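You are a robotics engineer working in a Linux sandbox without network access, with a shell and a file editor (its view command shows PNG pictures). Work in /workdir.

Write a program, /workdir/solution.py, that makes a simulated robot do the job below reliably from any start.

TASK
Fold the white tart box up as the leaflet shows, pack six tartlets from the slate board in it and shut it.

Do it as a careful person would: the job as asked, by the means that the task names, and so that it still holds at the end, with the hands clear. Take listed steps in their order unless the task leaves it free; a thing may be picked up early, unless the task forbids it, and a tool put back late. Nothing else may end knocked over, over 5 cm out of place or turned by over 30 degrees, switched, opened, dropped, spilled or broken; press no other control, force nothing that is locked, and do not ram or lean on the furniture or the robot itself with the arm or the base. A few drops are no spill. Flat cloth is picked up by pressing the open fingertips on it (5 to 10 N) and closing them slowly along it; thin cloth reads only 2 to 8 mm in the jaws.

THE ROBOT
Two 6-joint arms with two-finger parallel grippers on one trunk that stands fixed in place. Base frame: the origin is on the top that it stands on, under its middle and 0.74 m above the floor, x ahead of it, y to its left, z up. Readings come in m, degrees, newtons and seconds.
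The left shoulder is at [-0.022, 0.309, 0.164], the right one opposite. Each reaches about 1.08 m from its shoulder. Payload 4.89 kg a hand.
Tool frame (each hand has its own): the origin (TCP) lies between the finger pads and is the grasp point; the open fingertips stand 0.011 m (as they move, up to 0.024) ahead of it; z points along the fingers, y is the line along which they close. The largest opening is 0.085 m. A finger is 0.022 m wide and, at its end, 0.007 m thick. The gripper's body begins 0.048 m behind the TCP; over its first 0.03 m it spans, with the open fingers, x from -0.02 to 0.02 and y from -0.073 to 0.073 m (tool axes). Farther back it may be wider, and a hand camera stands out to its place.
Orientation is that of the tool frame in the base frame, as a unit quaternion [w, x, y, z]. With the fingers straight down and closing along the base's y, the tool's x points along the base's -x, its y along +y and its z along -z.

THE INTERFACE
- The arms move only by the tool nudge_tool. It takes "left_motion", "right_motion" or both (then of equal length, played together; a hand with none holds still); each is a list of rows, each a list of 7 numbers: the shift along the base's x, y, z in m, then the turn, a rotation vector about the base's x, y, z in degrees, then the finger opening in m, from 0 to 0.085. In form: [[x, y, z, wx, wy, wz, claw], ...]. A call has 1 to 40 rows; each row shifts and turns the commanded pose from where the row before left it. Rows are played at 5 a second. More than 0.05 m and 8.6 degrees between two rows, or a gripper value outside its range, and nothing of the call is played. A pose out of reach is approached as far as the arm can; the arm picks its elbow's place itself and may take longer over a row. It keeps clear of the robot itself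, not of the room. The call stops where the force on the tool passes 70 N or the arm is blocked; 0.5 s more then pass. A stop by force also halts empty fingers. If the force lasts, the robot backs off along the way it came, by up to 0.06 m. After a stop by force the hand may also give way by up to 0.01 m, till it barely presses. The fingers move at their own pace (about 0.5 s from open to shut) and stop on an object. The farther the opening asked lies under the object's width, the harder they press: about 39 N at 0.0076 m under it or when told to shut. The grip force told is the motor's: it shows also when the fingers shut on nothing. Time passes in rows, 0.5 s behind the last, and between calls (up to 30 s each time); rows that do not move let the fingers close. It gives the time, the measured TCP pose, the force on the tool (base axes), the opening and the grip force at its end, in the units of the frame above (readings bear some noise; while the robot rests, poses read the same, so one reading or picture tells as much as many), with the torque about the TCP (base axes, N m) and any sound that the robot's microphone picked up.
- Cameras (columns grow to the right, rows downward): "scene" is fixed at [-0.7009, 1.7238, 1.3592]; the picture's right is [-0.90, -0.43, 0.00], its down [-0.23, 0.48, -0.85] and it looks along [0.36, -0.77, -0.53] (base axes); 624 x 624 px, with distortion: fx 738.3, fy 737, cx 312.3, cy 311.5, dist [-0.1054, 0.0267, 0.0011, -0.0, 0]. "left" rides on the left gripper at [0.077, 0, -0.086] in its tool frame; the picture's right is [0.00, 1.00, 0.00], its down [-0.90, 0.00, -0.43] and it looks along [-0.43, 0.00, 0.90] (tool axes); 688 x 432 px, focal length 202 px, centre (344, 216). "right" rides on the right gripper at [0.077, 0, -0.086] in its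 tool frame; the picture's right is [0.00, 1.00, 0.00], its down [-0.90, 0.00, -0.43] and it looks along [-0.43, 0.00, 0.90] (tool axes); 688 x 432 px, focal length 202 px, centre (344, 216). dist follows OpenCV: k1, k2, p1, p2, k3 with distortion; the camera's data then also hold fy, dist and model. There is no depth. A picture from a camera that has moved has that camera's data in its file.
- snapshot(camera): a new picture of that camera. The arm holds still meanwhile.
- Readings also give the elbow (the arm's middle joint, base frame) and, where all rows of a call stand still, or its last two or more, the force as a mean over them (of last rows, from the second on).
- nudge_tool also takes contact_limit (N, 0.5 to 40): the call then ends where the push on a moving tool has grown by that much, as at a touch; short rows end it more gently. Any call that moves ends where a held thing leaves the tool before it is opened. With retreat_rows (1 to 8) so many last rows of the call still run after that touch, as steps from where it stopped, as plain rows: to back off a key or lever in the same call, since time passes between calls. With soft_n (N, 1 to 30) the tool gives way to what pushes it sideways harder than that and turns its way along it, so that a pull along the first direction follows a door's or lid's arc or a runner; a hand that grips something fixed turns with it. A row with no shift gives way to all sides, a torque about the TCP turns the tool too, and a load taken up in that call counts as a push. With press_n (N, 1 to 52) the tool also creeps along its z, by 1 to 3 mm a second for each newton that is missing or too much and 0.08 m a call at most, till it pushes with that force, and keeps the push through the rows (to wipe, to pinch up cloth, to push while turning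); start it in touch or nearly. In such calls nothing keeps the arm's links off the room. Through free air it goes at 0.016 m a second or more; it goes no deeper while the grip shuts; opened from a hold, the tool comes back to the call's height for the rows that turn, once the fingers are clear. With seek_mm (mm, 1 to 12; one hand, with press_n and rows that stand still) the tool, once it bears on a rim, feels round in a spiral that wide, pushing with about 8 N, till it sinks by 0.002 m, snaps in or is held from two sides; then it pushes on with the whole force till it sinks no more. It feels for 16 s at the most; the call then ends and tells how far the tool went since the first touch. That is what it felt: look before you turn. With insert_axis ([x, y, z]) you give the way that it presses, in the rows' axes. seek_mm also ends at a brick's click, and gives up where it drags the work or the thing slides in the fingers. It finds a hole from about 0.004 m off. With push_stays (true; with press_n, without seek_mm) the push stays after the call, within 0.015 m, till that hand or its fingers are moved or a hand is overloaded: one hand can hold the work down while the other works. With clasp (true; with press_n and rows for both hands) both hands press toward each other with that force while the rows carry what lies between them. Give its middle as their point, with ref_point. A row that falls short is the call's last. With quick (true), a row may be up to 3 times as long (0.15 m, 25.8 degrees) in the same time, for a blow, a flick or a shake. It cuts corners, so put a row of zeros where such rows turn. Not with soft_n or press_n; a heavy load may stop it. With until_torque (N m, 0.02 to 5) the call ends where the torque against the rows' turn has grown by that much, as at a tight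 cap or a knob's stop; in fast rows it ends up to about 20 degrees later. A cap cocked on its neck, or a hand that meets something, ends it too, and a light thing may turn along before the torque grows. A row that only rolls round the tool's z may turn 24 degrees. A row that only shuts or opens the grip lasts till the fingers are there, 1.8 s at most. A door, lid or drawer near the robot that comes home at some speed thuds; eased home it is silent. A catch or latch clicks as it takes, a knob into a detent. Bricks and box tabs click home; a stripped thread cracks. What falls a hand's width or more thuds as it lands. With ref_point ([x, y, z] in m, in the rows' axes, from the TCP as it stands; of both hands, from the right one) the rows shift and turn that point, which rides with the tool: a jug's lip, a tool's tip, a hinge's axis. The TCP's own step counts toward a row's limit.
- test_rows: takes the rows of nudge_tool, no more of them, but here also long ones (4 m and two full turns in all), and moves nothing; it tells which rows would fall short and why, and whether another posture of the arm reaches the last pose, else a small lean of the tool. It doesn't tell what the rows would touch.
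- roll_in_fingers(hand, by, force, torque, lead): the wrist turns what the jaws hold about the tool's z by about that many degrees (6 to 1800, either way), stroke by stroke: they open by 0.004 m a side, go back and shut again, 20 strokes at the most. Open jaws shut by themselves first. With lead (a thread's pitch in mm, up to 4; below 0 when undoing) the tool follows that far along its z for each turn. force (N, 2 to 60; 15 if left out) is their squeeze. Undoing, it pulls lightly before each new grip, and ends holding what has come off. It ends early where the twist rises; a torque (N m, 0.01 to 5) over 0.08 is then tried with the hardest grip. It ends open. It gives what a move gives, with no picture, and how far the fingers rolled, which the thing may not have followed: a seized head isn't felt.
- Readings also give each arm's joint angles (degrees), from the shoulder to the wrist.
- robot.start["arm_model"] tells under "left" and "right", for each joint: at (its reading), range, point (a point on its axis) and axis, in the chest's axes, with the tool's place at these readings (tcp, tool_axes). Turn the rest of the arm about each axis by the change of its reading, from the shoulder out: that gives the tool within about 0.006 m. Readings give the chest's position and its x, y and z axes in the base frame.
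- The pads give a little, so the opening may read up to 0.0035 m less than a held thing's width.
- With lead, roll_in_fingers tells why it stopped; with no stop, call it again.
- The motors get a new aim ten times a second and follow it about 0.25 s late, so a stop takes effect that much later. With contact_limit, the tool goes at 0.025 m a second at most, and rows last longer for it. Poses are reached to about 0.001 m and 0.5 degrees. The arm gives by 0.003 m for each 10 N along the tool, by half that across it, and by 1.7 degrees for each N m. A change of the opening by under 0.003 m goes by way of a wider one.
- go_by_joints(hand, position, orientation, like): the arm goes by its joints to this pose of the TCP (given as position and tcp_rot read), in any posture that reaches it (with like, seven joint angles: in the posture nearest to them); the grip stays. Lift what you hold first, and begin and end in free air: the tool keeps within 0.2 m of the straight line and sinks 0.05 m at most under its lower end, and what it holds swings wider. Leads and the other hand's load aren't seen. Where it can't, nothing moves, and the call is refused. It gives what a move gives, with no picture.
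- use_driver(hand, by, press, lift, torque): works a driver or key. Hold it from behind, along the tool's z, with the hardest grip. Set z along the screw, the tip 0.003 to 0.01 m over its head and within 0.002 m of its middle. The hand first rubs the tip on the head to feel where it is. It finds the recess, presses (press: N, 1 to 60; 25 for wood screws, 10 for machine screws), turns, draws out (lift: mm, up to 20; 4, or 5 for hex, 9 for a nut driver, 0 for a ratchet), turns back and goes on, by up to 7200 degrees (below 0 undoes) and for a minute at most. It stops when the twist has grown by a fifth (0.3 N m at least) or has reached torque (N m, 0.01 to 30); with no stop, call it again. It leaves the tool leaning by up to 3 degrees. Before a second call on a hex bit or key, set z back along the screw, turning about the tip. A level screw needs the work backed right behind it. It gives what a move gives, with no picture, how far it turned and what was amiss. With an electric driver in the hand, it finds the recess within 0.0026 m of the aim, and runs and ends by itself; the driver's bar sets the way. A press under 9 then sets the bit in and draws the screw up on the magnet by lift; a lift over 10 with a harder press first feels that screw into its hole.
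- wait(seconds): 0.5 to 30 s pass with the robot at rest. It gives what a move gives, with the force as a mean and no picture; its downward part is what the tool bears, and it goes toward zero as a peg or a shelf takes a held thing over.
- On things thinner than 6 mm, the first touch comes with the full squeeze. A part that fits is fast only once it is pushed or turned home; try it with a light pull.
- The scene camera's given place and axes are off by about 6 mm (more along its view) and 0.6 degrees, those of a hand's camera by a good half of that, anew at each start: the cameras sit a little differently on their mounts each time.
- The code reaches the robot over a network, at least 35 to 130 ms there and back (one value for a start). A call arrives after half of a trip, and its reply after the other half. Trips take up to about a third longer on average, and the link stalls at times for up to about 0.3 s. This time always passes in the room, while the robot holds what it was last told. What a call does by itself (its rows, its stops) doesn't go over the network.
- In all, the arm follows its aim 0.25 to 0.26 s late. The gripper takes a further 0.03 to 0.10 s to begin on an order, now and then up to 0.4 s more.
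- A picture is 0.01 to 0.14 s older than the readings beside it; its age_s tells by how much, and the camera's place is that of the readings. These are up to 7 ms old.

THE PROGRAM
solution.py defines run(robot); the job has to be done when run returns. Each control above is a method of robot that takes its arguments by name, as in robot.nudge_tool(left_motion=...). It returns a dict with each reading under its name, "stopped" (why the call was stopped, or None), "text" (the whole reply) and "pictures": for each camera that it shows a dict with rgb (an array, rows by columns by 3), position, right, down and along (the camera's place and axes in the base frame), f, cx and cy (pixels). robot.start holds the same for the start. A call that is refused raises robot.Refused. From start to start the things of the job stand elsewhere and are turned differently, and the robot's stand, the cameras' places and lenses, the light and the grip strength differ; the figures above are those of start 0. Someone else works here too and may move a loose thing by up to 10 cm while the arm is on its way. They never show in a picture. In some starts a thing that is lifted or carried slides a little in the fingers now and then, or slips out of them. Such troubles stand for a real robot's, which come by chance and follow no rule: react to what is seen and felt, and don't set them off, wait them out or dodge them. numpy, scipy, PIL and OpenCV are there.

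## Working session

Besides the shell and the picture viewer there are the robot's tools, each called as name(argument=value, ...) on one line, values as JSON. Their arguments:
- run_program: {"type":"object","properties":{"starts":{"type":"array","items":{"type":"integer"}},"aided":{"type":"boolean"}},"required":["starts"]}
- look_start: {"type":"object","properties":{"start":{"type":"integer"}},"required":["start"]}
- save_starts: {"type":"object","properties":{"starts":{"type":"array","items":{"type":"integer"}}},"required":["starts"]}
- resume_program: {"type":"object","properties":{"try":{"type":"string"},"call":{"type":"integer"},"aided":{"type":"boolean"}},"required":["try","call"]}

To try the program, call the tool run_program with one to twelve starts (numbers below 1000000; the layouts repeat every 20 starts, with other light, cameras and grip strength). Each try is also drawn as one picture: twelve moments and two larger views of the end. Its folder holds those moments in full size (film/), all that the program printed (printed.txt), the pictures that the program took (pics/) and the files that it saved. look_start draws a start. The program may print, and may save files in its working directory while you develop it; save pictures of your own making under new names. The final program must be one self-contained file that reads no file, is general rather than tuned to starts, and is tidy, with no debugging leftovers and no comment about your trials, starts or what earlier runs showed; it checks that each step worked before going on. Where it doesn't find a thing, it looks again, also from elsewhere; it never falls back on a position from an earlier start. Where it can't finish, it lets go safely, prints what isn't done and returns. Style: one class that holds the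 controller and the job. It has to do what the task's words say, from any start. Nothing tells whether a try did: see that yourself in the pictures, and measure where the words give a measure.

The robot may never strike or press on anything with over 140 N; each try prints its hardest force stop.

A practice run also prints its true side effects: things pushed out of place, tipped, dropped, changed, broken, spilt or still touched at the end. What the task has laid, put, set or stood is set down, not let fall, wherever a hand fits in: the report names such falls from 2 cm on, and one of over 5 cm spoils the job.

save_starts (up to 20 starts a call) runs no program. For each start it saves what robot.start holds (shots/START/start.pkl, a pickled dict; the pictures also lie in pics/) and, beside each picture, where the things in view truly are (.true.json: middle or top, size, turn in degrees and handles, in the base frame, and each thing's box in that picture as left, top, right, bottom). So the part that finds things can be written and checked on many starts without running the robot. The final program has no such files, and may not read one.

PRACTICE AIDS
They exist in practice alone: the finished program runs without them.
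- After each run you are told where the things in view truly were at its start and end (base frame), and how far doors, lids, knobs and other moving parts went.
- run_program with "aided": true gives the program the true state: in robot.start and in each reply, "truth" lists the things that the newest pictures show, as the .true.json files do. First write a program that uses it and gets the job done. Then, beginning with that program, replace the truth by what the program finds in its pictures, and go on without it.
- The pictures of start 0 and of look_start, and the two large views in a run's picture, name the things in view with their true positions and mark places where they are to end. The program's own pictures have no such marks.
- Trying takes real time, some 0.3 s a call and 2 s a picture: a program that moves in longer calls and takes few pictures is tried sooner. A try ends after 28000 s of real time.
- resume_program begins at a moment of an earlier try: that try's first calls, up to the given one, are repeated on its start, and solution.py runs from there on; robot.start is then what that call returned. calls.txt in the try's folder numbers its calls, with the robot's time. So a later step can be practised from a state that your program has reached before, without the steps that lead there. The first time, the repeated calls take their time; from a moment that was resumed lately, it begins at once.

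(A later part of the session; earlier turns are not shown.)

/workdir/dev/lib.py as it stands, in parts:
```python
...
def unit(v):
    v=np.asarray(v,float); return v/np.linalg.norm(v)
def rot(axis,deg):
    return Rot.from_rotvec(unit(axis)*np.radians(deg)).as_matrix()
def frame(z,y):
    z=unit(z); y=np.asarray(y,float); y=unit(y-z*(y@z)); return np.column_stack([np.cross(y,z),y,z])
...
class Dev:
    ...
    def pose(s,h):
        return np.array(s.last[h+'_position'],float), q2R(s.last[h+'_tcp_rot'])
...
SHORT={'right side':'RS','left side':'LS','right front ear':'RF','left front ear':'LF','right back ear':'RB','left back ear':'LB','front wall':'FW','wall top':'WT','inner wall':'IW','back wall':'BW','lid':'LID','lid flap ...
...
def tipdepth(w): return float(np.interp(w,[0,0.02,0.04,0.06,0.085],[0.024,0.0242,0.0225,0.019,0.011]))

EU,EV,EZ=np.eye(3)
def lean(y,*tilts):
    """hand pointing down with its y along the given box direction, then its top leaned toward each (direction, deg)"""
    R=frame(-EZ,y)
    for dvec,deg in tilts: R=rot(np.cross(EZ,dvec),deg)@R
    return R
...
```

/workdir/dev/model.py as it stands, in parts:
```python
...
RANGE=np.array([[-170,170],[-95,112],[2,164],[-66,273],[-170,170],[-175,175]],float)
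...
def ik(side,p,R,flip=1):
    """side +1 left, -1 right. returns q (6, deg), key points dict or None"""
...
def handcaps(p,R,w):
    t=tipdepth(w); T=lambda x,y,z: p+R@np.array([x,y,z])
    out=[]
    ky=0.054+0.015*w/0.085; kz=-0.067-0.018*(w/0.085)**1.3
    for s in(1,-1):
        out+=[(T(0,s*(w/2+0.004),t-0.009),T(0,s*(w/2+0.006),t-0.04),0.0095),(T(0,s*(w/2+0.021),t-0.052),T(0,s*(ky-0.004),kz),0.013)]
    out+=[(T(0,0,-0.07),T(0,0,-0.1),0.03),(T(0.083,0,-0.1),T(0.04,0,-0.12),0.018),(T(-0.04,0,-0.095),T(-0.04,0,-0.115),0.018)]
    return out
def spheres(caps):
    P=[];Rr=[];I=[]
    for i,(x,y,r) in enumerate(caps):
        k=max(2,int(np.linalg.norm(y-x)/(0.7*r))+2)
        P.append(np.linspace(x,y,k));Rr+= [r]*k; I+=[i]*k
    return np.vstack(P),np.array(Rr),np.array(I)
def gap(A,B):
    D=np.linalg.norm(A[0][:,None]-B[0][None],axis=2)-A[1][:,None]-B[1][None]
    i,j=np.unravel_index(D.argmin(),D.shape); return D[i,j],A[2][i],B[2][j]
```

```bash
cd /workdir; cat >> dev/model.py <<'E'
def mastgap(S):
    P,r,I=S; rr=np.hypot(P[:,0],P[:,1])
    g1=np.hypot(np.maximum(rr-0.06,0),np.maximum(P[:,2]-0.105,0))-r
    g2=rr-0.03-r
    g=np.minimum(g1,g2); i=g.argmin(); return g[i],I[i]
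def leafgap(S,xl=0.284):
    P,r,I=S; n=unit([-0.91,0,0.42]); d=P-[xl,0,0]; up=d@unit([0.42,0,0.91])
    g=np.hypot(np.maximum(d@n,0),np.maximum(up-0.29,0))+np.minimum(d@n,0)*(up<0.29)-r; i=g.argmin(); return g[i],I[i]
def margins(near=None,far=None):
    out={};SS={}
    for nm,s,pose in(('N',1,near),('F',-1,far)):
        if pose is None: continue
        res=ik(s,pose[0],pose[1])
        if res is None: out[nm]='NOIK'; continue
        q,caps=res; hc=handcaps(*pose[:3]); SS[nm]=spheres(caps+hc)
        own=gap(spheres(caps[5:]+hc),spheres(caps[:3])); m=mastgap(SS[nm]); l=leafgap(SS[nm])
        lim=np.minimum(q-RANGE[:,0],RANGE[:,1]-q)
        out[nm]=f"q{np.round(q).astype(int).tolist()}{'!' if lim.min()<3 else ''} own {own[0]*1e3:.0f}({own[1]+5},{own[2]}) mast {m[0]*1e3:.0f}({m[1]}) leaf {l[0]*1e3:.0f}({l[1]})"
    if len(SS)==2: g=gap(SS['N'],SS['F']); out['NF']=f"{g[0]*1e3:.0f}({g[1]},{g[2]})"
    return ' '.join(f'{k}:{v}' for k,v in out.items())
def bp(c,yaw):
    B=rot(EZ,yaw); c=np.array([*c,0.])
    def wp(tip,R,w,f=0):
        Rw=B@R; return (c+B@(np.array(tip,float)/1000)-Rw@np.array([0,f*w/2,tipdepth(w)]),Rw,w)
    return wp
E
cat > /tmp/k.py <<'E'
import sys; sys.path.insert(0,'/workdir/dev')
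from model import *
wp=bp((0.11,0.2),0)
for y,f in((EU,1),(-EU,-1)):
  print('y',y)
  H=wp((-10,-45,3),lean(EU*-1,(-EV,30)),0)
  for t,lam in(((157,15,0),3),((140,15,25),15),((76,15,16),0)):
    print(' R',t,margins(wp(t,lean(y,(EU,lam)),0.04,f),H))
  for Hy in(-EU,EV):
   H=wp((15,-50,3),lean(Hy,(-EV,25),(EU,15)),0)
   for t,lam in(((-157,-15,0),3),((-140,-15,25),15),((-76,-15,16),0)):
    print(' L',t,margins(wp(t,lean(y,(-EU,lam)),0.04,-f),H))
E
python3 /tmp/k.py
```

```text
y [1. 0. 0.]
 R (157, 15, 0) N:q[18, -12, 154, 139, 89, -72] own 61(6,2) mast 167(1) leaf 2(9) F:q[67, 25, 132, 185, 79, -20] own 187(6,2) mast 12(6) leaf 113(5) NF:90(11,11)
 R (140, 15, 25) N:q[15, -13, 146, 118, 86, -75] own 107(6,2) mast 166(1) leaf 8(9) F:q[67, 25, 132, 185, 79, -20] own 187(6,2) mast 12(6) leaf 113(5) NF:93(11,11)
 R (76, 15, 16) N:q[27, -30, 160, 130, 90, -63] own 19(5,0) mast 165(14) leaf 85(9) F:q[67, 25, 132, 185, 79, -20] own 187(6,2) mast 12(6) leaf 113(5) NF:44(14,14)
 L (-157, -15, 0) N:q[82, -18, 159, 141, 93, -8] own 31(5,0) mast 72(14) leaf 146(0) F:q[58, 24, 128, 166, 65, -25] own 202(6,2) mast 69(6) leaf 68(5) NF:78(9,9)
 L (-140, -15, 25) N:q[91, -19, 154, 135, 105, 1] own 59(6,2) mast 81(14) leaf 146(0) F:q[58, 24, 128, 166, 65, -25] own 202(6,2) mast 69(6) leaf 68(5) NF:84(9,9)
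 L (-76, -15, 16) N:q[57, -29, 159, 131, 90, -33] own 23(5,0) mast 81(14) leaf 146(0) F:q[58, 24, 128, 166, 65, -25] own 202(6,2) mast 69(6) leaf 68(5) NF:36(14,9)
 L (-157, -15, 0) N:q[82, -18, 159, 141, 93, -8] own 31(5,0) mast 72(14) leaf 146(0) F:q[58, 24, 128, 166, 65, 65] own 202(6,2) mast 50(13) leaf 68(5) NF:74(9,13)
 L (-140, -15, 25) N:q[91, -19, 154, 135, 105, 1] own 59(6,2) mast 81(14) leaf 146(0) F:q[58, 24, 128, 166, 65, 65] own 202(6,2) mast 50(13) leaf 68(5) NF:72(9,13)
 L (-76, -15, 16) N:q[57, -29, 159, 131, 90, -33] own 23(5,0) mast 81(14) leaf 146(0) F:q[58, 24, 128, 166, 65, 65] own 202(6,2) mast 50(13) leaf 68(5) NF:15(14,13)
y [-1. -0. -0.]
 R (157, 15, 0) N:q[18, -12, 154, 139, 89, 108] own 61(6,2) mast 167(1) leaf 2(11) F:q[67, 25, 132, 185, 79, -20] own 187(6,2) mast 12(6) leaf 113(5) NF:83(13,11)
 R (140, 15, 25) N:q[15, -13, 146, 118, 86, 105] own 107(6,2) mast 166(1) leaf 8(11) F:q[67, 25, 132, 185, 79, -20] own 187(6,2) mast 12(6) leaf 113(5) NF:93(9,11)
 R (76, 15, 16) N:q[27, -30, 160, 130, 90, 117] own 19(5,0) mast 138(13) leaf 85(11) F:q[67, 25, 132, 185, 79, -20] own 187(6,2) mast 12(6) leaf 113(5) NF:24(13,7)
 L (-157, -15, 0) N:q[82, -18, 159, 141, 93, 172] own 31(5,0) mast 33(13) leaf 146(0) F:q[58, 24, 128, 166, 65, -25] own 202(6,2) mast 69(6) leaf 68(5) NF:78(11,9)
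 L (-140, -15, 25) N:q[91, -19, 154, 135, 105, -179]! own 59(6,2) mast 49(13) leaf 146(0) F:q[58, 24, 128, 166, 65, -25] own 202(6,2) mast 69(6) leaf 68(5) NF:84(11,9)
 L (-76, -15, 16) N:q[57, -29, 159, 131, 90, 147] own 23(5,0) mast 47(13) leaf 146(0) F:q[58, 24, 128, 166, 65, -25] own 202(6,2) mast 69(6) leaf 68(5) NF:31(13,9)
 L (-157, -15, 0) N:q[82, -18, 159, 141, 93, 172] own 31(5,0) mast 33(13) leaf 146(0) F:q[58, 24, 128, 166, 65, 65] own 202(6,2) mast 50(13) leaf 68(5) NF:72(13,13)
 L (-140, -15, 25) N:q[91, -19, 154, 135, 105, -179]! own 59(6,2) mast 49(13) leaf 146(0) F:q[58, 24, 128, 166, 65, 65] own 202(6,2) mast 50(13) leaf 68(5) NF:72(11,13)
 L (-76, -15, 16) N:q[57, -29, 159, 131, 90, 147] own 23(5,0) mast 47(13) leaf 146(0) F:q[58, 24, 128, 166, 65, 65] own 202(6,2) mast 50(13) leaf 68(5) NF:-15(13,13)
```

```bash
cd /workdir; python3 - <<'E'
import pickle
r=pickle.load(open('runs/014_start7/right.pkl','rb'))
print(r.keys()); 
import json
T=json.load(open('shots/11/pics/000_scene.true.json'))['things']
for t in T:
    if 'side' in t['name'] or t['name']=='white tart box' or 'lid' in t['name']: print(t)
p=r['pictures']['right']; print({k:v for k,v in p.items() if k!='rgb'})
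s=pickle.load(open('shots/11/start.pkl','rb')); print(s.keys()); print({k:v for k,v in s['pictures']['scene'].items() if k!='rgb'})
E
```

```text
dict_keys(['stopped', 'text', 'taken', 'truth', 'pictures'])
{'name': 'white tart box', 'centre': [0.188, 0.133, 0.002], 'size': [0.213, 0.163, 0.003], 'yaw': 9.0, 'tilt': 0, 'foot_top_z': [0.0, 0.003], 'box': [200, 268, 286, 368]}
{'name': 'white tart box inside', 'top': [0.188, 0.135, 0.003], 'size': [0.186, 0.126], 'yaw': 9.0}
{'name': 'white tart box right side', 'centre': [0.316, 0.153, 0.002], 'moves': 'turns', 'axis': [0.15, -0.99, 0.0], 'pivot': [0.293, 0.149, 0.002], 'now': 0.0, 'shut_open': [90.0, 0.0], 'box': [198, 253, 262, 285]}
{'position': array([ 0.2709, -0.0825,  0.4426]), 'right': array([ 1.    ,  0.0022, -0.001 ]), 'down': array([ 0.0024, -0.9042,  0.4269]), 'along': array([-0.    , -0.4269, -0.9042]), 'f': 201.7, 'cx': 344.0, 'cy': 216.0, 'age_s': 0.049}
dict_keys(['stopped', 'text', 'time_s', 'left_position', 'left_tcp_rot', 'left_ft_force', 'left_wrist_torque', 'left_grip_width', 'left_gripper_force', 'left_joint angles', 'left_elbow', 'right_position', 'right_tcp_rot', 'right_ft_force', 'right_wrist_torque', 'right_grip_width', 'right_gripper_force', 'right_joint angles', 'right_elbow', 'chest position', 'chest axes', 'head pan, tilt', 'pictures', 'arm_model'])
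{'position': array([-0.1063, -0.0078,  0.83  ]), 'right': array([-0.1431, -0.9897,  0.    ]), 'down': array([-0.9383,  0.1357, -0.3182]), 'along': array([ 0.315 , -0.0455, -0.948 ]), 'f': 359.4, 'cx': 312.3, 'cy': 311.5, 'fy': 358.7, 'dist': array([-0.1054,  0.0267,  0.0011, -0.    ,  0.    ]), 'model': 'radial', 'age_s': 0.106}
```

```bash
cd /workdir; cat > dev/core.py <<'E'
import numpy as np
from scipy.spatial.transform import Rotation

NEAR, FAR = "near", "far"
UP = np.array([0.0, 0.0, 1.0])
DOWNWARD = np.diag([-1.0, 1.0, -1.0])


class Trouble(Exception):
    """A step did not work."""


def turn(axis, degrees):
    axis = np.asarray(axis, float)
    return Rotation.from_rotvec(axis / np.linalg.norm(axis) * np.radians(degrees)).as_matrix()


def cs(degrees):
    return np.cos(np.radians(degrees)), np.sin(np.radians(degrees))


def spin(xy, degrees):
    c, s = cs(degrees)
    return np.array([c * xy[0] - s * xy[1], s * xy[0] + c * xy[1]])


def attitude(pose):
    """Tool axes of a pose [x, y, z, lean x, lean y, roll, opening]."""
    lean = Rotation.from_rotvec(np.radians([-pose[4], pose[3], 0.0])).as_matrix()
    return lean @ turn(UP, pose[5]) @ DOWNWARD


def tip_offset(opening, finger):
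    depth = np.interp(opening, [0, 20, 40, 60, 85], [24, 24.2, 22.5, 19, 11])
    return np.array([0.0, finger * opening / 2, depth])


def hand_pose(tip, lean=(0, 0), roll=0, opening=0, finger=0):
    pose = np.array([0, 0, 0, lean[0], lean[1], roll, opening], float)
    pose[:3] = np.asarray(tip, float) - attitude(pose) @ tip_offset(opening, finger)
    return pose


class Core:
    def __init__(self, robot, mirrored=False):
        self.robot = robot
        self.reply = robot.start
        self.box = np.zeros(3)
        self.face(mirrored)

    def face(self, mirrored):
        self.mirror = np.array([1.0, -1.0 if mirrored else 1.0, 1.0])
        self.side = {NEAR: "right", FAR: "left"} if mirrored else {NEAR: "left", FAR: "right"}
        self.aim = {}
        for hand in (NEAR, FAR):
            self.aim[hand] = self.measured(hand)

    def reading(self, hand, name):
        return self.reply[self.side[hand] + "_" + name]

    def measured(self, hand):
        w, x, y, z = self.reading(hand, "tcp_rot")
        axes = Rotation.from_quat([x, y, z, w]).as_matrix() * np.outer(self.mirror, self.mirror)
        tilt = np.degrees(np.arccos(np.clip(-axes[2, 2], -1, 1)))
        lean = -axes[:2, 2] * tilt / max(np.hypot(*axes[:2, 2]), 1e-9)
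        pose = np.array([*(1000 * self.mirror * self.reading(hand, "position")), *lean, 0.0,
                         np.clip(1000 * self.reading(hand, "grip_width"), 0, 85)])
        across = attitude(pose).T @ axes[:, 1]
        joints = self.reading(hand, "joint angles")
        expected = (joints[6] - joints[0]) * (1 if hand == NEAR else -1)
        pose[5] = expected + (np.degrees(np.arctan2(across[0], across[1])) - expected + 180) % 360 - 180
        return pose

    def force(self, hand):
        """Force on a hand in the box's axes."""
        key = self.side[hand] + "_mean force"
        force = self.mirror * (self.reply[key] if key in self.reply else self.reading(hand, "ft_force"))
        return np.array([*spin(force, -self.box[2]), force[2]])

    def at(self, tip, lean=(0, 0), roll=0, opening=0, finger=0):
        """Hand pose for a fingertip place, lean and roll given in the box's frame."""
        yaw = self.box[2]
        return hand_pose([*(self.box[:2] + spin(tip, yaw)), tip[2]], spin(lean, yaw), roll + yaw, opening, finger)

    def tip(self, hand, finger=0):
        pose = self.measured(hand)
        point = pose[:3] + attitude(pose) @ tip_offset(pose[6], finger)
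        return np.array([*spin(point[:2] - self.box[:2], -self.box[2]), point[2]])

    def row(self, a, b):
        twist = Rotation.from_matrix(attitude(b) @ attitude(a).T).as_rotvec(degrees=True)
        twist *= self.mirror * self.mirror[1]
        return [*map(float, (b - a)[:3] * self.mirror / 1000), *map(float, twist), float(np.clip(b[6], 0, 85) / 1000)]

    def move(self, hand, *path, step=40, turn_step=8, rest=0, **options):
        """Moves a hand through the poses; tells whether it came to the end without a stop."""
        poses = [self.aim[hand]]
        for goal in path:
            change = goal - poses[-1]
            swing = np.hypot(*change[3:5]) + abs(change[5])
            count = int(np.ceil(max(np.linalg.norm(change[:3]) / step, swing / turn_step, 1e-6)))
            poses += list(np.linspace(poses[-1], goal, count + 1)[1:])
        poses += [poses[-1]] * rest
        for first in range(0, len(poses) - 1, 40):
            part = poses[first:first + 41]
            rows = [self.row(a, b) for a, b in zip(part, part[1:])]
            self.send(hand, part, rows, options)
            self.aim[hand] = part[-1]
            if self.reply["stopped"] or "press_n" in options:
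                self.aim[hand] = np.append(self.measured(hand)[:6], part[-1][6])
            if self.reply["stopped"]:
                return False
        return True

    def send(self, hand, part, rows, options):
        self.reply = self.robot.nudge_tool(**{self.side[hand] + "_motion": rows}, **options)

    def shifted(self, hand, dx=0, dy=0, dz=0, opening=None):
        pose = self.aim[hand] + [dx, dy, dz, 0, 0, 0, 0]
        if opening is not None:
            pose[6] = opening
        return pose

    def travel(self, hand, goal, height=150):
        """Up, across and down to a pose."""
        start, over = self.aim[hand].copy(), goal.copy()
        start[2] = max(start[2], height)
        over[2] = max(over[2], height)
        return self.move(hand, start, over, goal)

    def press(self, hand, newtons, **options):
        return self.move(hand, rest=4, press_n=newtons, insert_axis=[0, 0, -1], **options)

    def hold(self, hand, uv, lean, roll, newtons=30):
        self.travel(hand, self.at((*uv, 12), lean, roll))
        self.move(hand, self.at((*uv, -3), lean, roll), step=2, contact_limit=3)
        self.press(hand, newtons, push_stays=True)
E
cat > dev/dv.py <<'E'
import sys; sys.path.insert(0,'/workdir/dev')
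from core import *
import pickle, model
from PIL import Image
from lib import SHORT
PIV={'RS':(106.5,0),'LS':(-106.5,0),'FW':(0,-81.5),'BW':(0,81.5)}
class DevMixin:
    ncall=0; stage=''; worst=None
    def parts(s):
        o={}
        for t in s.truth:
            if 'now' in t:
                k=SHORT.get(t['name'][15:],t['name'])
                if s.mirror[1]<0 and k in('RS','LS','RF','LF','RB','LB','LW','RW'): k={'R':'L','L':'R'}[k[0]]+k[1]
                o[k]=t
        return o
    @property
    def truth(s): return s.reply.get('truth',[])
    def truebox(s):
        b=[t for t in s.truth if t['name']=='white tart box'][0]
        c=np.array(b['centre'][:2])*1000*s.mirror[:2]; yaw=b['yaw'] if s.mirror[1]>0 else (360-b['yaw'])%360-180
        P=s.parts(); A=[(0,0)];Bq=[c]
        for k,v in PIV.items():
            if k in P: A.append(v);Bq.append(np.array(P[k]['pivot'][:2])*1000*s.mirror[:2])
        A=np.array([spin(a,yaw) for a in A]);Bq=np.array(Bq)
        a=A-A.mean(0);q=Bq-Bq.mean(0)
        d=np.degrees((a[:,0]*q[:,1]-a[:,1]*q[:,0]).sum()/((a*a).sum()+50**2))
        return np.array([*(Bq.mean(0)-spin(A.mean(0),d)),yaw+d]),b
    def sense(s): s.box=s.truebox()[0]
    def send(s,hand,part,rows,options):
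        super().send(hand,part,rows,options); s.ncall+=1
        st=s.reply['stopped']
        if st and not('contact_limit' in options and 'changed by' in st): print('   !!',s.ncall,hand,st[:150])
        ex=[l for l in s.reply['text'].split('\n') if l and not l.startswith(('left','right','time_s','chest','head pan','stopped in'))]
        if ex: print('   ..',s.ncall,' | '.join(e[:120] for e in ex))
        miss=np.linalg.norm(s.measured(hand)[:3]-part[-1][:3])
        if not st and miss>12: print('   !! miss',s.ncall,hand,round(miss))
        other=s.aim[FAR if hand==NEAR else NEAR]
        LOG.append((s.stage,s.ncall,hand,part,other.copy(),s.box.copy()))
    def tell(s,tag,hand=None,f=0,keys=None):
        P=s.parts(); ang=' '.join(f"{k}={P[k]['now']:.0f}" for k in (keys.split() if keys else P) if k in P)
        bx,b=s.truebox(); m=''
        if hand: m=f"{np.round(s.tip(hand,f),1).tolist()} F{np.round(s.force(hand),1).tolist()} w{s.measured(hand)[6]:.1f}"
        print(f"{s.ncall}:{tag}",m,ang,np.round(bx,1).tolist(),f"tilt{b['tilt']}" if b['tilt'] else '')
    def snap(s,cam,name=None):
        r=s.robot.snapshot(camera=s.side.get(cam,cam)); s.ncall+=1
        s.reply=dict(s.reply,truth=r.get('truth',[]))
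        if name: pickle.dump(r,open(name+'.pkl','wb')); Image.fromarray(r['pictures'][s.side.get(cam,cam)]['rgb']).save(name+'.png')
        return r
    def mark(s,name):
        pickle.dump(dict(aim=s.aim,box=s.box,mirror=s.mirror),open(f'state_{name}.pkl','wb')); print(f'== {name} at call {s.ncall}'); s.stage=name
    def restore(s,path):
        d=pickle.load(open('/workdir/runs/'+path,'rb')); s.face(d['mirror'][1]<0); s.aim=d['aim']; s.box=d['box']
LOG=[]
def savelog(): pickle.dump(LOG,open('log.pkl','wb'))
E
cat > dev/ops.py <<'E'
from dv import *
def arc(out,hinge,along,r,deg,under=0):
    c,s=cs(deg); out=np.array(out,float); e=np.array([-out[1],out[0]])
    return np.array([*((hinge+r*c+under*s)*out+np.abs(e)*along),1.5+r*s-under*c])
class J(DevMixin,Core):
    def drag_to(s,goal):
        for k in range(8):
            s.sense(); e=np.array(goal)-s.box[:2]
            if np.linalg.norm(e)<3: break
            d=e/0.8; d*=min(1,70/np.linalg.norm(d)); db=spin(d,-s.box[2])
            roll=(np.degrees(np.arctan2(d[1],d[0]))+60)%180-60-s.box[2]
            uv=np.array([30,-30])
            s.travel(FAR,s.at((*uv,12),(0,-8),roll),60); s.move(FAR,s.at((*uv,-3),(0,-8),roll),step=2,contact_limit=3); s.press(FAR,10)
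            s.move(FAR,s.shifted(FAR,*d),step=4,press_n=10,insert_axis=[0,0,-1]); s.move(FAR,s.shifted(FAR,dz=20)); s.tell(f'drag {np.round(d)}')
    def fold_side(s,sg,top=148):
        out=(sg,0); v=15*sg; W=40; k='RS RF RB' if sg>0 else 'LS LF LB'
        def P(r,deg,lam,dz=0,under=0): return s.at(arc(out,106.5,v,r,deg,under)+[0,0,dz],(sg*lam,-4),-90,W,sg)
        s.travel(NEAR,P(52,0,2,15),120)
        s.move(NEAR,P(52,0,2,-1.8),step=4)
        s.move(NEAR,P(40.5,0,2,-1.8),step=2,rest=2); s.tell('edge',NEAR,sg,k)
        s.move(NEAR,P(39,5,5,-2),P(37.5,10,9,-2),P(37.5,16,13,-2),step=1.5,rest=2); s.tell('16',NEAR,sg,k)
        s.move(NEAR,P(37.5,22,15,-2),P(37.5,28,15,-2),P(37.5,34,15,-2),step=1.5,rest=2); s.tell('34',NEAR,sg,k)
        s.move(NEAR,P(46,15,10,-2),P(50,0,8,0),step=3,rest=2); s.tell('back',NEAR,sg,k)
        s.move(NEAR,P(41,0,8,0),P(38,15,10,-2),P(36,30,12,-2),step=2.5,rest=2); s.tell('30',NEAR,sg,k)
        s.move(NEAR,P(35,45,12),P(33,60,12),step=2.5,rest=2); s.tell('60',NEAR,sg,k)
        s.move(NEAR,*[P(33,d,8,0,1.5) for d in(75,90,105,120)],step=3,rest=2); s.tell('120',NEAR,sg,k)
        s.move(NEAR,P(33,135,8,0,1.5),P(33,top,8,0,0),step=2,rest=2); s.tell('top',NEAR,sg,k)
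        s.move(NEAR,rest=25); s.tell('held',NEAR,sg,k)
        s.move(NEAR,*[P(36,d,8,0,1.5) for d in(130,110,90,70)],P(45,65,8,30),step=6); s.tell('free',NEAR,sg,k)
    def fold_ear(s,sg,end,top=145):
        lean=(12*sg,0) if end<0 else ((12,-10) if sg>0 else (-5,-30)); z=8 if (end<0 or sg>0) else 18
        k=('R' if sg>0 else 'L'); k=f"{k}S {k}{'F' if end<0 else 'B'}"
        roll=-90
        def P(deg,r=38,dz=0):
            c,si=cs(deg); along=np.array([-sg*si,end*c]); back=np.array([sg*c,end*si])
            half=1.5+abs(back[0])*8+abs(back[1])*11
            return s.at((*(np.array([106.5*sg,78.2*end])+along*r+back*half),z+dz),lean,roll)
        s.travel(NEAR,P(-60,30,50),110); s.move(NEAR,P(-60,30),step=10); s.tell('ear0',NEAR,0,k)
        s.move(NEAR,*[P(d,32) for d in range(-45,91,15)],step=5,rest=2); s.tell('ear90',NEAR,0,k)
        s.move(NEAR,*[P(d,32) for d in np.linspace(105,top,4)],step=4,rest=10); s.tell('eartop',NEAR,0,k)
        s.move(NEAR,P(120,32),P(95,32),P(70,32),P(65,32,60),step=8); s.tell('earfree',NEAR,0,k)
E
cat > solution.py <<'E'
import sys; sys.path.insert(0,'/workdir/dev')
from ops import *
def run(robot):
    s=J(robot)
    try:
        for h in(NEAR,FAR): p=s.aim[h].copy(); p[2]=360; s.move(h,p)
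        s.move(NEAR,np.array([270,160,360,0,0,90,85.])); s.move(FAR,np.array([270,-160,360,0,0,0,0.])); s.snap(NEAR,'survey'); s.sense(); s.tell('start')
        s.move(NEAR,np.array([270,330,360,0,0,-90,40.]))
        s.drag_to((112,200)); s.sense(); s.mark('placed')
        s.hold(FAR,(0,-48),(8,-25),90); s.sense()
        s.fold_side(1); s.sense(); s.fold_side(-1,140); s.sense(); s.mark('sides')
        for sg,end in((-1,-1),(-1,1),(1,1),(1,-1)): s.fold_ear(sg,end)
        s.tell('ears'); s.mark('ears')
    finally: savelog()
E
```

```text
(no output)
```

run_program(starts=[17], aided=true)

```text
start 17: the program ran to its end; ended at 168 s after 64 calls; force stops 1, the hardest at 70 N; side effects: tart box is still touched; picture: runs/018_start17/film.png
truly, at the start (base frame, m): white tart box middle [0.075, 0.191, 0.002], turned 6.0 degrees; white tart box inside top [0.075, 0.192, 0.003], turned 6.0 degrees; tartlet middle [0.193, -0.184, 0.021], turned 59.0 degrees; tartlet middle [0.182, -0.105, 0.021], turned 12.0 degrees; tartlet middle [0.271, -0.172, 0.021], turned 153.0 degrees; tartlet middle [0.105, -0.116, 0.021], turned -82.0 degrees; tartlet middle [0.259, -0.093, 0.021], turned 106.0 degrees; tart box leaflet middle [0.514, 0.126, 0.133], turned -88.0 degrees
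truly, at the end (base frame, m): white tart box middle [0.115, 0.202, 0.002], turned 8.0 degrees; white tart box inside top [0.114, 0.203, 0.003], turned 8.0 degrees; tartlet middle [0.193, -0.184, 0.021], turned 59.0 degrees; tartlet middle [0.182, -0.105, 0.021], turned 12.0 degrees; tartlet middle [0.271, -0.172, 0.021], turned 153.0 degrees; tartlet middle [0.105, -0.116, 0.021], turned -82.0 degrees; tartlet middle [0.259, -0.093, 0.021], turned 106.0 degrees; white tart box front wall middle [0.13, 0.099, 0.002], turned to 0.2 degrees (shut 90.0, open 0.0); white tart box wall top middle [0.133, 0.073, 0.002], turned to 0.0 degrees (shut 90.0, open 0.0); white tart box inner wall middle [0.137, 0.048, 0.002], turned to -0.0 degrees (shut 90.0, open 0.0); white tart box right front ear middle [0.239, 0.112, 0.024], turned to -1.1 degrees (shut 90.0, open 0.0); white tart box right side middle [0.224, 0.218, 0.024], turned to 81.2 degrees (shut 90.0, open 0.0); white tart box left front ear middle [0.002, 0.078, 0.002], turned to 0.1 degrees (shut 90.0, open 0.0); white tart box left side middle [-0.013, 0.183, 0.002], turned to 0.1 degrees (shut 90.0, open 0.0); white tart box back wall middle [0.1, 0.305, 0.002], turned to -0.0 degrees (shut 90.0, open 0.0); white tart box right back ear middle [0.209, 0.32, 0.024], turned to -1.1 degrees (shut 90.0, open 0.0)
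truly, parts that move: white tart box right side turns from 90 (shut) to 0 (open) degrees: 0 at the start, 0 to 139.5 on the way, 81.2 at the end; white tart box right front ear turns from 90 (shut) to 0 (open) degrees: -0 at the start, -10.6 to -0 on the way, -1.1 at the end; white tart box front wall turns from 90 (shut) to 0 (open) degrees: -0 at the start, -0 to 0.3 on the way, 0.2 at the end; white tart box wall top turns from 90 (shut) to 0 (open) degrees: -0 at the start, -0 to -0 on the way, 0 at the end; white tart box inner wall turns from 90 (shut) to 0 (open) degrees: 0 at the start, 0 to 0 on the way, -0 at the end; white tart box back wall turns from 90 (shut) to 0 (open) degrees: -0 at the start, -0 to 0.1 on the way, -0 at the end; white tart box right lid wing turns from 90 (shut) to 0 (open) degrees: 0 at the start, 0 to 0 on the way, 0 at the end; white tart box right back ear turns from 90 (shut) to 0 (open) degrees: 0 at the start, -10.6 to 0.1 on the way, -1.1 at the end
90 [-121.1, -108.6, 8.4] F[0.7, 0.5, -0.8] w0.3 LS=0 LF=0 [111.0, 202.0, 8.2] 
   !! miss 47 near 50
47:eartop [-122.6, -78.3, 8.8] F[0.0, 0.1, 0.1] w0.3 LS=0 LF=0 [111.0, 202.0, 8.2] 
   !! miss 48 near 70
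48:earfree [-120.0, -109.0, 8.4] F[0.0, 0.3, 0.4] w0.3 LS=0 LF=0 [111.0, 202.0, 8.2] 
   !! miss 49 near 184
   !! miss 50 near 178
50:ear0 [-120.7, -108.5, 3.1] F[-0.4, 1.4, 4.6] w0.3 LS=0 [111.0, 202.0, 8.2] 
   !! 51 near stopped in row 21 (left hand): the force on the tool passed its limit at 70 N (the readings are from after the stop); the commanded pose is now the me
   .. 51 stops so far: 1, the hardest at 70 N
51:ear90 [-73.8, -78.8, 5.3] F[0.6, -0.9, 0.0] w0.3 LS=0 LB=0 [114.4, 202.0, 8.1] 
   .. 52 stops so far: 1, the hardest at 70 N
   .. 53 stops so far: 1, the hardest at 70 N
53:eartop [-76.8, 58.9, 19.1] F[-0.0, 0.1, -0.0] w0.3 LS=0 LB=0 [114.6, 202.0, 8.1] 
   .. 54 stops so far: 1, the hardest at 70 N
54:earfree [-83.7, 102.6, 79.8] F[-0.3, -0.9, 0.2] w0.3 LS=0 LB=0 [114.6, 202.0, 8.1] 
   .. 55 stops so far: 1, the hardest at 70 N
   !! miss 55 near 161
   .. 56 stops so far: 1, the hardest at 70 N
   !! miss 56 near 178
56:ear0 [-13.7, 94.7, 89.3] F[-0.7, -0.6, 0.0] w0.3 RS=81 RB=-1 [114.6, 202.0, 8.1] 
   .. 57 stops so far: 1, the hardest at 70 N
   !! miss 57 near 123
57:ear90 [-13.7, 94.7, 89.3] F[-0.1, 0.0, -0.4] w0.3 RS=81 RB=-1 [114.6, 202.0, 8.1] 
   .. 58 stops so far: 1, the hardest at 70 N
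   !! miss 58 near 123
58:eartop [-11.8, 64.0, 89.1] F[0.2, 0.0, 0.0] w0.3 RS=81 RB=-1 [114.6, 202.0, 8.1] 
   .. 59 stops so far: 1, the hardest at 70 N
   !! miss 59 near 105
59:earfree [-13.9, 94.6, 89.0] F[-0.9, 0.1, 0.0] w0.3 RS=81 RB=-1 [114.6, 202.0, 8.1] 
   .. 60 stops so far: 1, the hardest at 70 N
   !! miss 60 near 145
   .. 61 stops so far: 1, the hardest at 70 N
   !! miss 61 near 167
61:ear0 [20.3, -17.3, 105.3] F[1.1, -0.2, 0.0] w0.3 RS=81 RF=-1 [114.6, 202.0, 8.1] 
   .. 62 stops so far: 1, the hardest at 70 N
   !! miss 62 near 131
62:ear90 [20.2, -17.2, 105.3] F[-1.7, 1.5, 1.6] w0.3 RS=81 RF=-1 [114.6, 202.0, 8.1] 
   .. 63 stops so far: 1, the hardest at 70 N
   !! miss 63 near 130
63:eartop [22.5, 12.4, 104.2] F[0.2, -0.2, 0.0] w0.3 RS=81 RF=-1 [114.6, 202.0, 8.1] 
   .. 64 stops so far: 1, the hardest at 70 N
   !! miss 64 near 112
64:earfree [20.2, -17.0, 103.7] F[-2.4, 3.3, -0.4] w0.3 RS=81 RF=-1 [114.6, 201.8, 8.2] 
64:ears  FW=0 WT=0 IW=-0 RF=-1 RS=81 LF=0 LS=0 BW=-0 RB=-1 [114.6, 201.8, 8.2] 
== ears at call 64
```

```bash
cd /workdir; head -45 runs/018_start17/printed.txt | cut -c1-170
```

```text
5:start  RS=0 RF=-0 RB=0 FW=-0 WT=-0 IW=0 BW=-0 [75.3, 191.0, 6.0] 
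   !! miss 7 far 27
   !! miss 8 far 26
11:drag [46. 11.]  FW=0 RS=0 RF=0 WT=-0 IW=-0 BW=0 RB=0 LS=0 LF=0 [100.4, 200.0, 7.5] 
   !! miss 12 far 25
   !! miss 13 far 25
   !! miss 14 far 15
16:drag [14.  0.]  FW=0 RS=0 WT=-0 RF=0 IW=-0 BW=0 RB=0 LS=0 LF=0 [109.4, 201.2, 8.1] 
== placed at call 16
22:edge [151.0, 15.5, 2.4] F[10.7, 0.9, 5.2] w40.5 RS=2 RF=0 RB=0 [109.4, 201.0, 8.1] 
   !! 23 near stopped in row 4 (left hand): the held thing left the tool; the commanded pose is now the measured one
23:16 [150.5, 16.0, 3.3] F[0.9, -0.0, 0.3] w40.9 RS=0 RF=0 RB=0 [109.4, 201.2, 8.1] 
24:34 [138.7, 12.9, 20.7] F[-0.1, 0.4, -0.2] w40.9 RS=0 RF=0 RB=0 [109.4, 201.4, 8.3] 
25:back [156.8, 14.3, 1.9] F[0.1, -0.1, -0.1] w40.9 RS=0 RF=0 RB=0 [109.4, 201.4, 8.3] 
26:30 [145.3, 14.4, 21.0] F[15.0, 1.8, 2.1] w43.0 RS=25 RF=0 RB=0 [109.0, 201.6, 8.4] 
27:60 [131.9, 14.7, 36.9] F[15.6, 5.0, 12.7] w43.0 RS=52 RF=0 RB=0 [108.8, 201.6, 8.4] 
28:120 [94.6, 13.7, 32.6] F[3.0, -0.2, 3.5] w41.2 RS=111 RF=0 RB=0 [108.6, 201.4, 8.3] 
29:top [82.0, 13.5, 23.0] F[3.1, 2.4, 10.5] w41.2 RS=138 RF=-8 RB=-8 [108.6, 201.6, 8.3] 
30:held [81.8, 13.5, 22.6] F[2.5, 2.1, 9.5] w41.2 RS=140 RF=-11 RB=-11 [108.8, 201.6, 8.4] 
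31:free [127.0, 13.8, 73.0] F[0.3, 0.1, -1.2] w41.0 RS=81 RF=-1 RB=-1 [108.8, 201.6, 8.4] 
34:edge [-146.7, -16.2, 2.7] F[-3.6, 1.4, 10.2] w40.4 LS=-0 LF=0 LB=0 [111.0, 202.0, 8.2] 
35:16 [-141.7, -15.6, 9.7] F[-0.2, 0.0, -0.4] w39.5 LS=0 LF=0 LB=0 [111.0, 202.0, 8.2] 
36:34 [-136.7, -15.5, 20.6] F[0.1, 0.2, -0.0] w39.5 LS=0 LF=0 LB=0 [111.0, 202.0, 8.2] 
37:back [-155.6, -15.7, 2.0] F[-0.2, 0.2, 0.1] w39.5 LS=0 LF=0 LB=0 [111.0, 202.0, 8.2] 
38:30 [-136.9, -15.5, 17.8] F[0.1, -0.3, -0.2] w39.5 LS=0 LF=0 LB=0 [111.0, 202.0, 8.2] 
39:60 [-122.5, -16.2, 30.3] F[0.2, 0.3, 0.1] w39.5 LS=0 LF=0 LB=0 [111.0, 202.0, 8.2] 
40:120 [-90.9, -16.3, 31.2] F[-0.0, 0.1, -0.2] w39.5 LS=0 LF=0 LB=0 [111.0, 202.0, 8.2] 
41:top [-81.3, -15.8, 23.2] F[0.1, 0.0, 0.1] w39.5 LS=0 LF=0 LB=0 [111.0, 202.0, 8.2] 
42:held [-81.3, -15.8, 23.1] F[0.0, 0.0, 0.1] w39.5 LS=0 LF=0 LB=0 [111.0, 202.0, 8.2] 
43:free [-124.6, -15.6, 73.2] F[0.2, 0.6, 1.5] w39.5 LS=0 LF=0 LB=0 [111.0, 202.0, 8.2] 
== sides at call 43
45:ear0 [-139.7, -81.0, 9.0] F[-0.2, 0.1, -0.1] w0.3 LS=0 LF=0 [111.0, 202.0, 8.2] 
   !! miss 46 near 50
46:ear90 [-121.1, -108.6, 8.4] F[0.7, 0.5, -0.8] w0.3 LS=0 LF=0 [111.0, 202.0, 8.2] 
   !! miss 47 near 50
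47:eartop [-122.6, -78.3, 8.8] F[0.0, 0.1, 0.1] w0.3 LS=0 LF=0 [111.0, 202.0, 8.2] 
   !! miss 48 near 70
48:earfree [-120.0, -109.0, 8.4] F[0.0, 0.3, 0.4] w0.3 LS=0 LF=0 [111.0, 202.0, 8.2] 
   !! miss 49 near 184
   !! miss 50 near 178
50:ear0 [-120.7, -108.5, 3.1] F[-0.4, 1.4, 4.6] w0.3 LS=0 [111.0, 202.0, 8.2] 
   !! 51 near stopped in row 21 (left hand): the force on the tool passed its limit at 70 N (the readings are from after the stop); the commanded pose is now the me
   .. 51 stops so far: 1, the hardest at 70 N
51:ear90 [-73.8, -78.8, 5.3] F[0.6, -0.9, 0.0] w0.3 LS=0 LB=0 [114.4, 202.0, 8.1] 
   .. 52 stops so far: 1, the hardest at 70 N
```

View /workdir/runs/018_start17/film.png

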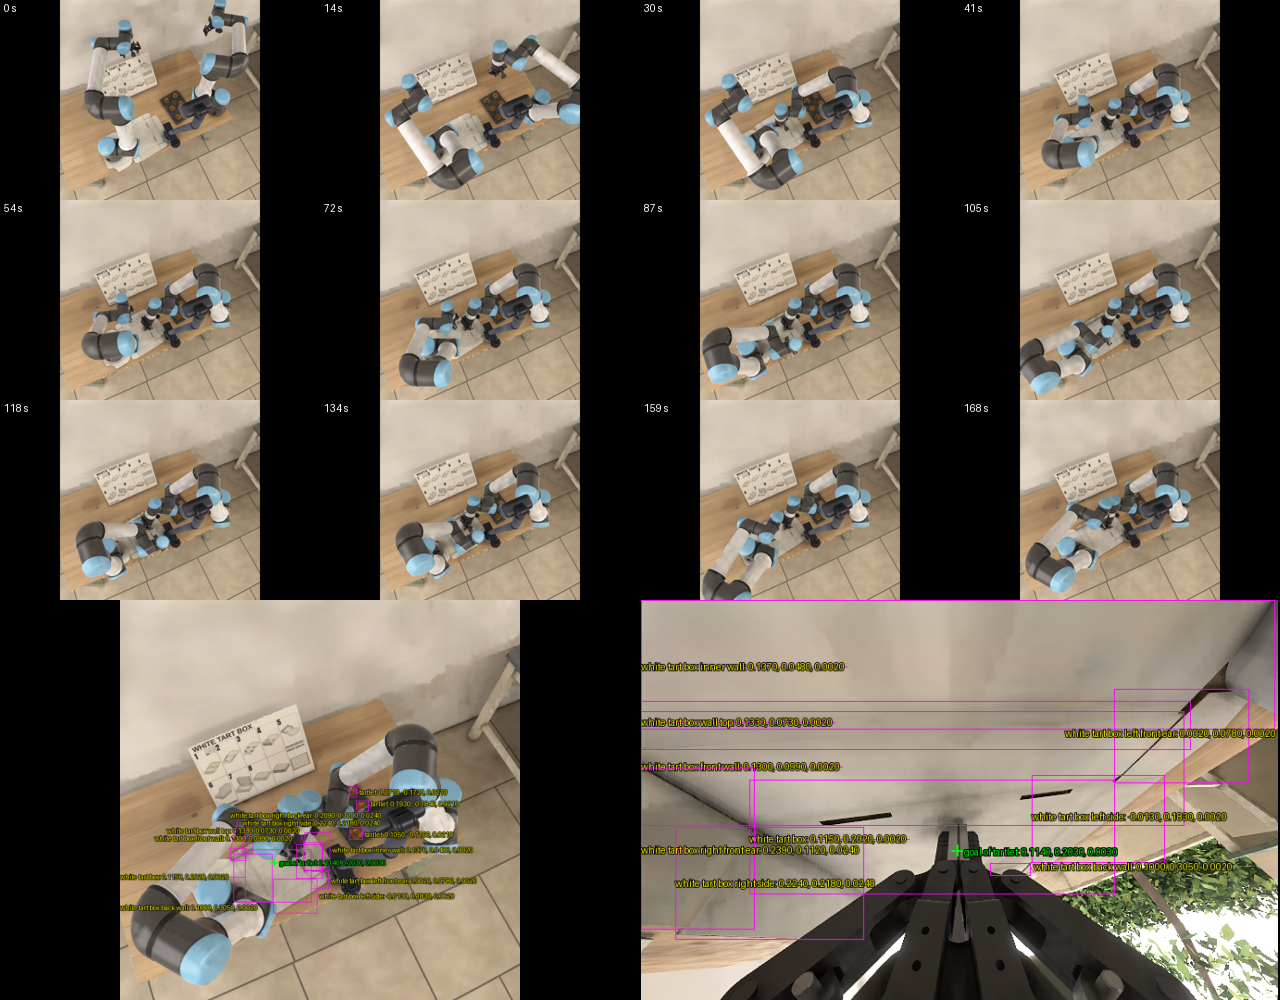

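```bash
cd /workdir; cat > dev/an.py <<'E'
import sys; sys.path.insert(0,'/workdir/dev')
from core import *; import model, pickle
def M(p): return (p[:3]/1000,attitude(p),p[6]/1000)
def mg(near=None,far=None): return model.margins(None if near is None else M(near),None if far is None else M(far))
if __name__=='__main__':
    L=pickle.load(open(sys.argv[1]+'/log.pkl','rb')); calls=[int(a) for a in sys.argv[2:]]
    for st,n,h,part,other,box in L:
        if n in calls:
            for i in sorted({len(part)//3,2*len(part)//3,len(part)-1}):
                p=part[i]; print(n,i,h,np.round(p).astype(int).tolist(),mg(p,other) if h==NEAR else mg(other,p))
E
python3 dev/an.py runs/018_start17 7 46 55 | cut -c1-230
```

```text
7 5 far [216, -53, 260, 0, -3, 5, 0] N:q[-13, -42, 114, 72, 90, -103] own 175(10,1) mast 174(2) leaf 130(8) F:q[46, -16, 117, 102, 88, 41] own 237(6,2) mast 100(13) leaf 146(0) NF:275(1,9)
7 10 far [149, 81, 135, 1, -6, 10, 0] N:q[-13, -42, 114, 72, 90, -103] own 175(10,1) mast 174(2) leaf 130(8) F:q[63, 6, 119, 129, 87, 53] own 233(6,2) mast 38(6) leaf 146(0) NF:93(1,9)
7 14 far [108, 161, 36, 1, -8, 14, 0] N:q[-13, -42, 114, 72, 90, -103] own 175(10,1) mast 174(2) leaf 130(8) F:q[70, 24, 114, 145, 87, 57] own 248(6,2) mast 4(6) leaf 130(5) NF:21(1,9)
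46 9 near [-4, 78, 31, -12, -2, -82, 0] N:q[87, 2, 143, 143, 102, 5] own 126(6,2) mast -12(12) leaf 146(0) F:q[61, 23, 127, 166, 68, -35] own 205(6,2) mast 53(6) leaf 81(5) NF:36(9,9)
46 18 near [29, 78, 31, -12, -2, -82, 0] N:q[81, 1, 144, 145, 102, -1] own 119(6,2) mast -13(12) leaf 146(0) F:q[61, 23, 127, 166, 68, -35] own 205(6,2) mast 53(6) leaf 81(5) NF:11(9,9)
46 27 near [45, 101, 31, -12, -2, -82, 0] N:q[77, -3, 148, 146, 102, -4] own 97(6,2) mast 2(14) leaf 146(0) F:q[61, 23, 127, 166, 68, -35] own 205(6,2) mast 53(6) leaf 81(5) NF:-15(9,9)
55 3 near [90, 287, 110, 4, -23, -82, 0] N:q[43, -41, 149, 89, 104, -36] own 24(13,0) mast 146(7) leaf 146(0) F:q[61, 23, 127, 166, 68, -35] own 205(6,2) mast 53(6) leaf 81(5) NF:59(14,14)
55 6 near [205, 295, 110, 11, -12, -82, 0] N:q[11, -34, 147, 99, 99, -70] own 64(11,1) mast 164(1) leaf 73(9) F:q[61, 23, 127, 166, 68, -35] own 205(6,2) mast 53(6) leaf 81(5) NF:95(1,14)
55 8 near [244, 298, 81, 13, -8, -82, 0] N:q[5, -24, 147, 109, 97, -76] own 90(11,1) mast 164(1) leaf 23(9) F:q[61, 23, 127, 166, 68, -35] own 205(6,2) mast 53(6) leaf 81(5) NF:84(1,14)
```

```bash
cd /workdir; sed -i "s/'head pan','stopped in'/'head pan','stopped in','stops so'/" dev/dv.py; cat > solution.py <<'E'
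import sys; sys.path.insert(0,'/workdir/dev')
from ops import *
def run(robot):
    s=J(robot); s.restore('018_start17/state_placed.pkl')
    s.hold(FAR,(0,-48),(8,-25),90); s.sense()
    def st(f): return f"{np.round(s.tip(NEAR,f)[[0,2]],1).tolist()} F{np.round(s.force(NEAR)[[0,2]],1).tolist()} {s.parts()['RS']['now']:.0f}"
    for kind,W,lam,z,I in[('pad',40,0,-0.5,4),('pad',40,5,-0.5,4),('pad',40,-5,-0.5,4),('pad',40,10,-0.5,4),('pad',85,0,-0.5,4),('pad',85,5,-0.5,4),('pad',40,0,-2,6),('pad',40,5,-2,6),
                          ('side',0,0,-0.5,4),('side',0,5,-0.5,4),('side',0,10,-0.5,4),('side',0,3,-2,6),('back',0,0,-0.5,4),('back',0,8,-0.5,4)]:
        s.sense(); f=1 if kind=='pad' else 0; off={'pad':0,'side':11,'back':7}[kind]; roll=0 if kind=='side' else -90
        def P(u,z): return s.at((u+off*cs(lam)[0],-5,z-off*cs(lam)[1]+(0 if kind!='pad' else 0)),(lam,0),roll,W,f)
        zz=z+(2*off+ (7 if kind=='pad' else 0))*max(cs(lam)[1],0)
        s.travel(NEAR,P(158,15),60); s.move(NEAR,P(158,zz),step=4,rest=2); o=[st(f)]
        s.move(NEAR,P(151.7-I,zz),step=1.5,rest=2); o.append(st(f))
        for zt,ut in((3,0.5),(6,1.5)):
            g=P(151.7-I-ut,zt+max(zz,0))
            if not s.move(NEAR,g,step=1,rest=2): s.move(NEAR,g,step=1,rest=2)
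            o.append(st(f))
        s.move(NEAR,P(158,8),step=4)
        print(kind,W,lam,z,I,'|'.join(o))
E
sed -i "s/if st and not('contact_limit' in options and 'changed by' in st)/if st and 'left the tool' not in st and not('contact_limit' in options and 'changed by' in st)/" dev/dv.py
```

```text
(no output)
```

resume_program(try="018_start17", call=16, aided=true)

```text
start 17: the program ran to its end; ended at 192 s after 87 calls; force stops 0; side effects: tart box is still touched; picture: runs/019_start17/film.png
truly, at the start (base frame, m): white tart box middle [0.075, 0.191, 0.002], turned 6.0 degrees; white tart box inside top [0.075, 0.192, 0.003], turned 6.0 degrees; tartlet middle [0.193, -0.184, 0.021], turned 59.0 degrees; tartlet middle [0.182, -0.105, 0.021], turned 12.0 degrees; tartlet middle [0.271, -0.172, 0.021], turned 153.0 degrees; tartlet middle [0.105, -0.116, 0.021], turned -82.0 degrees; tartlet middle [0.259, -0.093, 0.021], turned 106.0 degrees; tart box leaflet middle [0.514, 0.126, 0.133], turned -88.0 degrees
truly, at the end (base frame, m): white tart box middle [0.11, 0.202, 0.002], turned 8.0 degrees; white tart box inside top [0.11, 0.204, 0.003], turned 8.0 degrees; tartlet middle [0.193, -0.184, 0.021], turned 59.0 degrees; tartlet middle [0.271, -0.172, 0.021], turned 153.0 degrees; tartlet middle [0.105, -0.116, 0.021], turned -82.0 degrees; white tart box front wall middle [0.125, 0.099, 0.002], turned to 0.1 degrees (shut 90.0, open 0.0); white tart box right side middle [0.238, 0.221, 0.002], turned to 0.0 degrees (shut 90.0, open 0.0); white tart box wall top middle [0.128, 0.073, 0.002], turned to -0.0 degrees (shut 90.0, open 0.0); white tart box inner wall middle [0.132, 0.048, 0.002], turned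 to -0.0 degrees (shut 90.0, open 0.0); white tart box right back ear middle [0.223, 0.323, 0.002], turned to 0.1 degrees (shut 90.0, open 0.0); white tart box right front ear middle [0.253, 0.115, 0.002], turned to 0.1 degrees (shut 90.0, open 0.0); white tart box left front ear middle [-0.003, 0.078, 0.002], turned to 0.0 degrees (shut 90.0, open 0.0); white tart box left side middle [-0.018, 0.184, 0.002], turned to 0.1 degrees (shut 90.0, open 0.0); white tart box back wall middle [0.095, 0.305, 0.002], turned to 0.0 degrees (shut 90.0, open 0.0); white tart box left back ear middle [-0.033, 0.286, 0.002], turned to 0.1 degrees (shut 90.0, open 0.0); tart box leaflet middle [0.514, 0.126, 0.133], turned -88.0 degrees
truly, parts that move: white tart box right side turns from 90 (shut) to 0 (open) degrees: 0 at the start, 0 to 9.8 on the way, 0 at the end; white tart box right front ear turns from 90 (shut) to 0 (open) degrees: -0 at the start, -0 to 0.1 on the way, 0.1 at the end; white tart box front wall turns from 90 (shut) to 0 (open) degrees: -0 at the start, -0 to 0.1 on the way, 0.1 at the end; white tart box wall top turns from 90 (shut) to 0 (open) degrees: -0 at the start, -0 to -0 on the way, -0 at the end; white tart box inner wall turns from 90 (shut) to 0 (open) degrees: 0 at the start, 0 to 0 on the way, -0 at the end; white tart box back wall turns from 90 (shut) to 0 (open) degrees: -0 at the start, -0 to -0 on the way, 0 at the end; white tart box right lid wing turns from 90 (shut) to 0 (open) degrees: 0 at the start, 0 to 0 on the way, 0 at the end; white tart box lid turns from 90 (shut) to 0 (open) degrees: 0 at the start, 0 to 0 on the way, 0 at the end
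pad 40 0 -0.5 4 [157.3, 2.3] F[-0.6, 7.2] 0|[148.7, 2.6] F[3.4, 8.0] -0|[145.7, 4.1] F[0.1, -0.1] 0|[145.6, 6.7] F[0.0, -0.0] 0
pad 40 5 -0.5 4 [157.0, 1.2] F[-0.3, -0.4] 0|[148.2, 2.8] F[2.2, 3.6] -0|[146.7, 4.2] F[0.1, 0.2] 0|[145.4, 7.3] F[0.1, -0.3] 0
pad 40 -5 -0.5 4 [156.5, 5.2] F[-4.3, 17.0] 0|[149.6, 3.3] F[-0.6, 8.4] -0|[148.4, 4.8] F[1.1, 1.8] 0|[146.5, 7.2] F[-0.2, 0.2] 0
pad 40 10 -0.5 4 [158.9, 2.9] F[-0.1, -0.1] 0|[148.7, 3.0] F[1.6, 2.4] 0|[148.0, 5.0] F[0.2, 0.3] 0|[146.7, 8.3] F[0.1, -0.4] 0
pad 85 0 -0.5 4 [159.2, 2.1] F[-0.2, 3.4] 0|[152.2, 1.5] F[0.8, 1.8] 0|[151.3, 4.9] F[0.1, 0.2] 0|[150.3, 7.3] F[-0.3, 0.2] 0
pad 85 5 -0.5 4 [161.9, 2.4] F[-0.1, 0.1] 0|[152.0, 2.7] F[-0.0, -0.0] 0|[151.8, 4.5] F[-0.0, -0.1] 0|[150.6, 8.2] F[0.1, 0.4] 0
pad 40 0 -2 6 [162.8, 2.3] F[-0.6, 6.6] 0|[150.8, 2.4] F[5.3, 6.5] 0|[149.0, 5.1] F[0.2, -0.2] 0|[148.3, 7.8] F[-0.1, 0.1] 0
pad 40 5 -2 6 [162.2, 1.0] F[0.1, -0.1] 0|[150.9, 1.1] F[5.6, -0.2] 1|[150.7, 5.4] F[5.1, -1.1] 6|[150.3, 8.3] F[5.5, -1.9] 10
side 0 0 -0.5 4 [173.0, 2.3] F[0.0, 0.0] 0|[162.4, 2.3] F[1.5, 0.4] 0|[162.5, 5.1] F[4.7, -1.0] 4|[161.3, 8.4] F[0.2, 0.1] 1
side 0 5 -0.5 4 [172.9, 3.4] F[0.3, -0.3] 1|[162.7, 3.6] F[0.2, 0.3] 1|[161.8, 6.3] F[-0.2, 0.2] 1|[160.8, 10.0] F[-0.1, 0.1] 1
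side 0 10 -0.5 4 [172.6, 4.9] F[0.1, -0.4] 1|[161.8, 4.7] F[-0.0, 0.3] 1|[161.9, 7.7] F[-0.2, 0.1] 1|[161.0, 10.3] F[0.1, 0.2] 1
side 0 3 -2 6 [173.3, 2.8] F[-0.0, -0.1] 1|[162.6, 2.9] F[6.9, -0.1] 1|[161.8, 6.5] F[7.0, -0.7] 6|[161.6, 9.0] F[6.5, -1.7] 9
back 0 0 -0.5 4 [169.4, 3.3] F[0.0, 0.4] 0|[159.0, 3.2] F[0.2, 0.1] 0|[158.1, 6.5] F[0.2, -0.2] 0|[157.1, 9.9] F[-0.3, 0.2] 0
back 0 8 -0.5 4 [169.0, 4.3] F[0.2, -0.3] 0|[158.8, 4.6] F[-0.1, -0.2] 0|[158.4, 7.5] F[-0.1, 0.4] 0|[156.8, 11.0] F[-0.1, 0.0] 0
```

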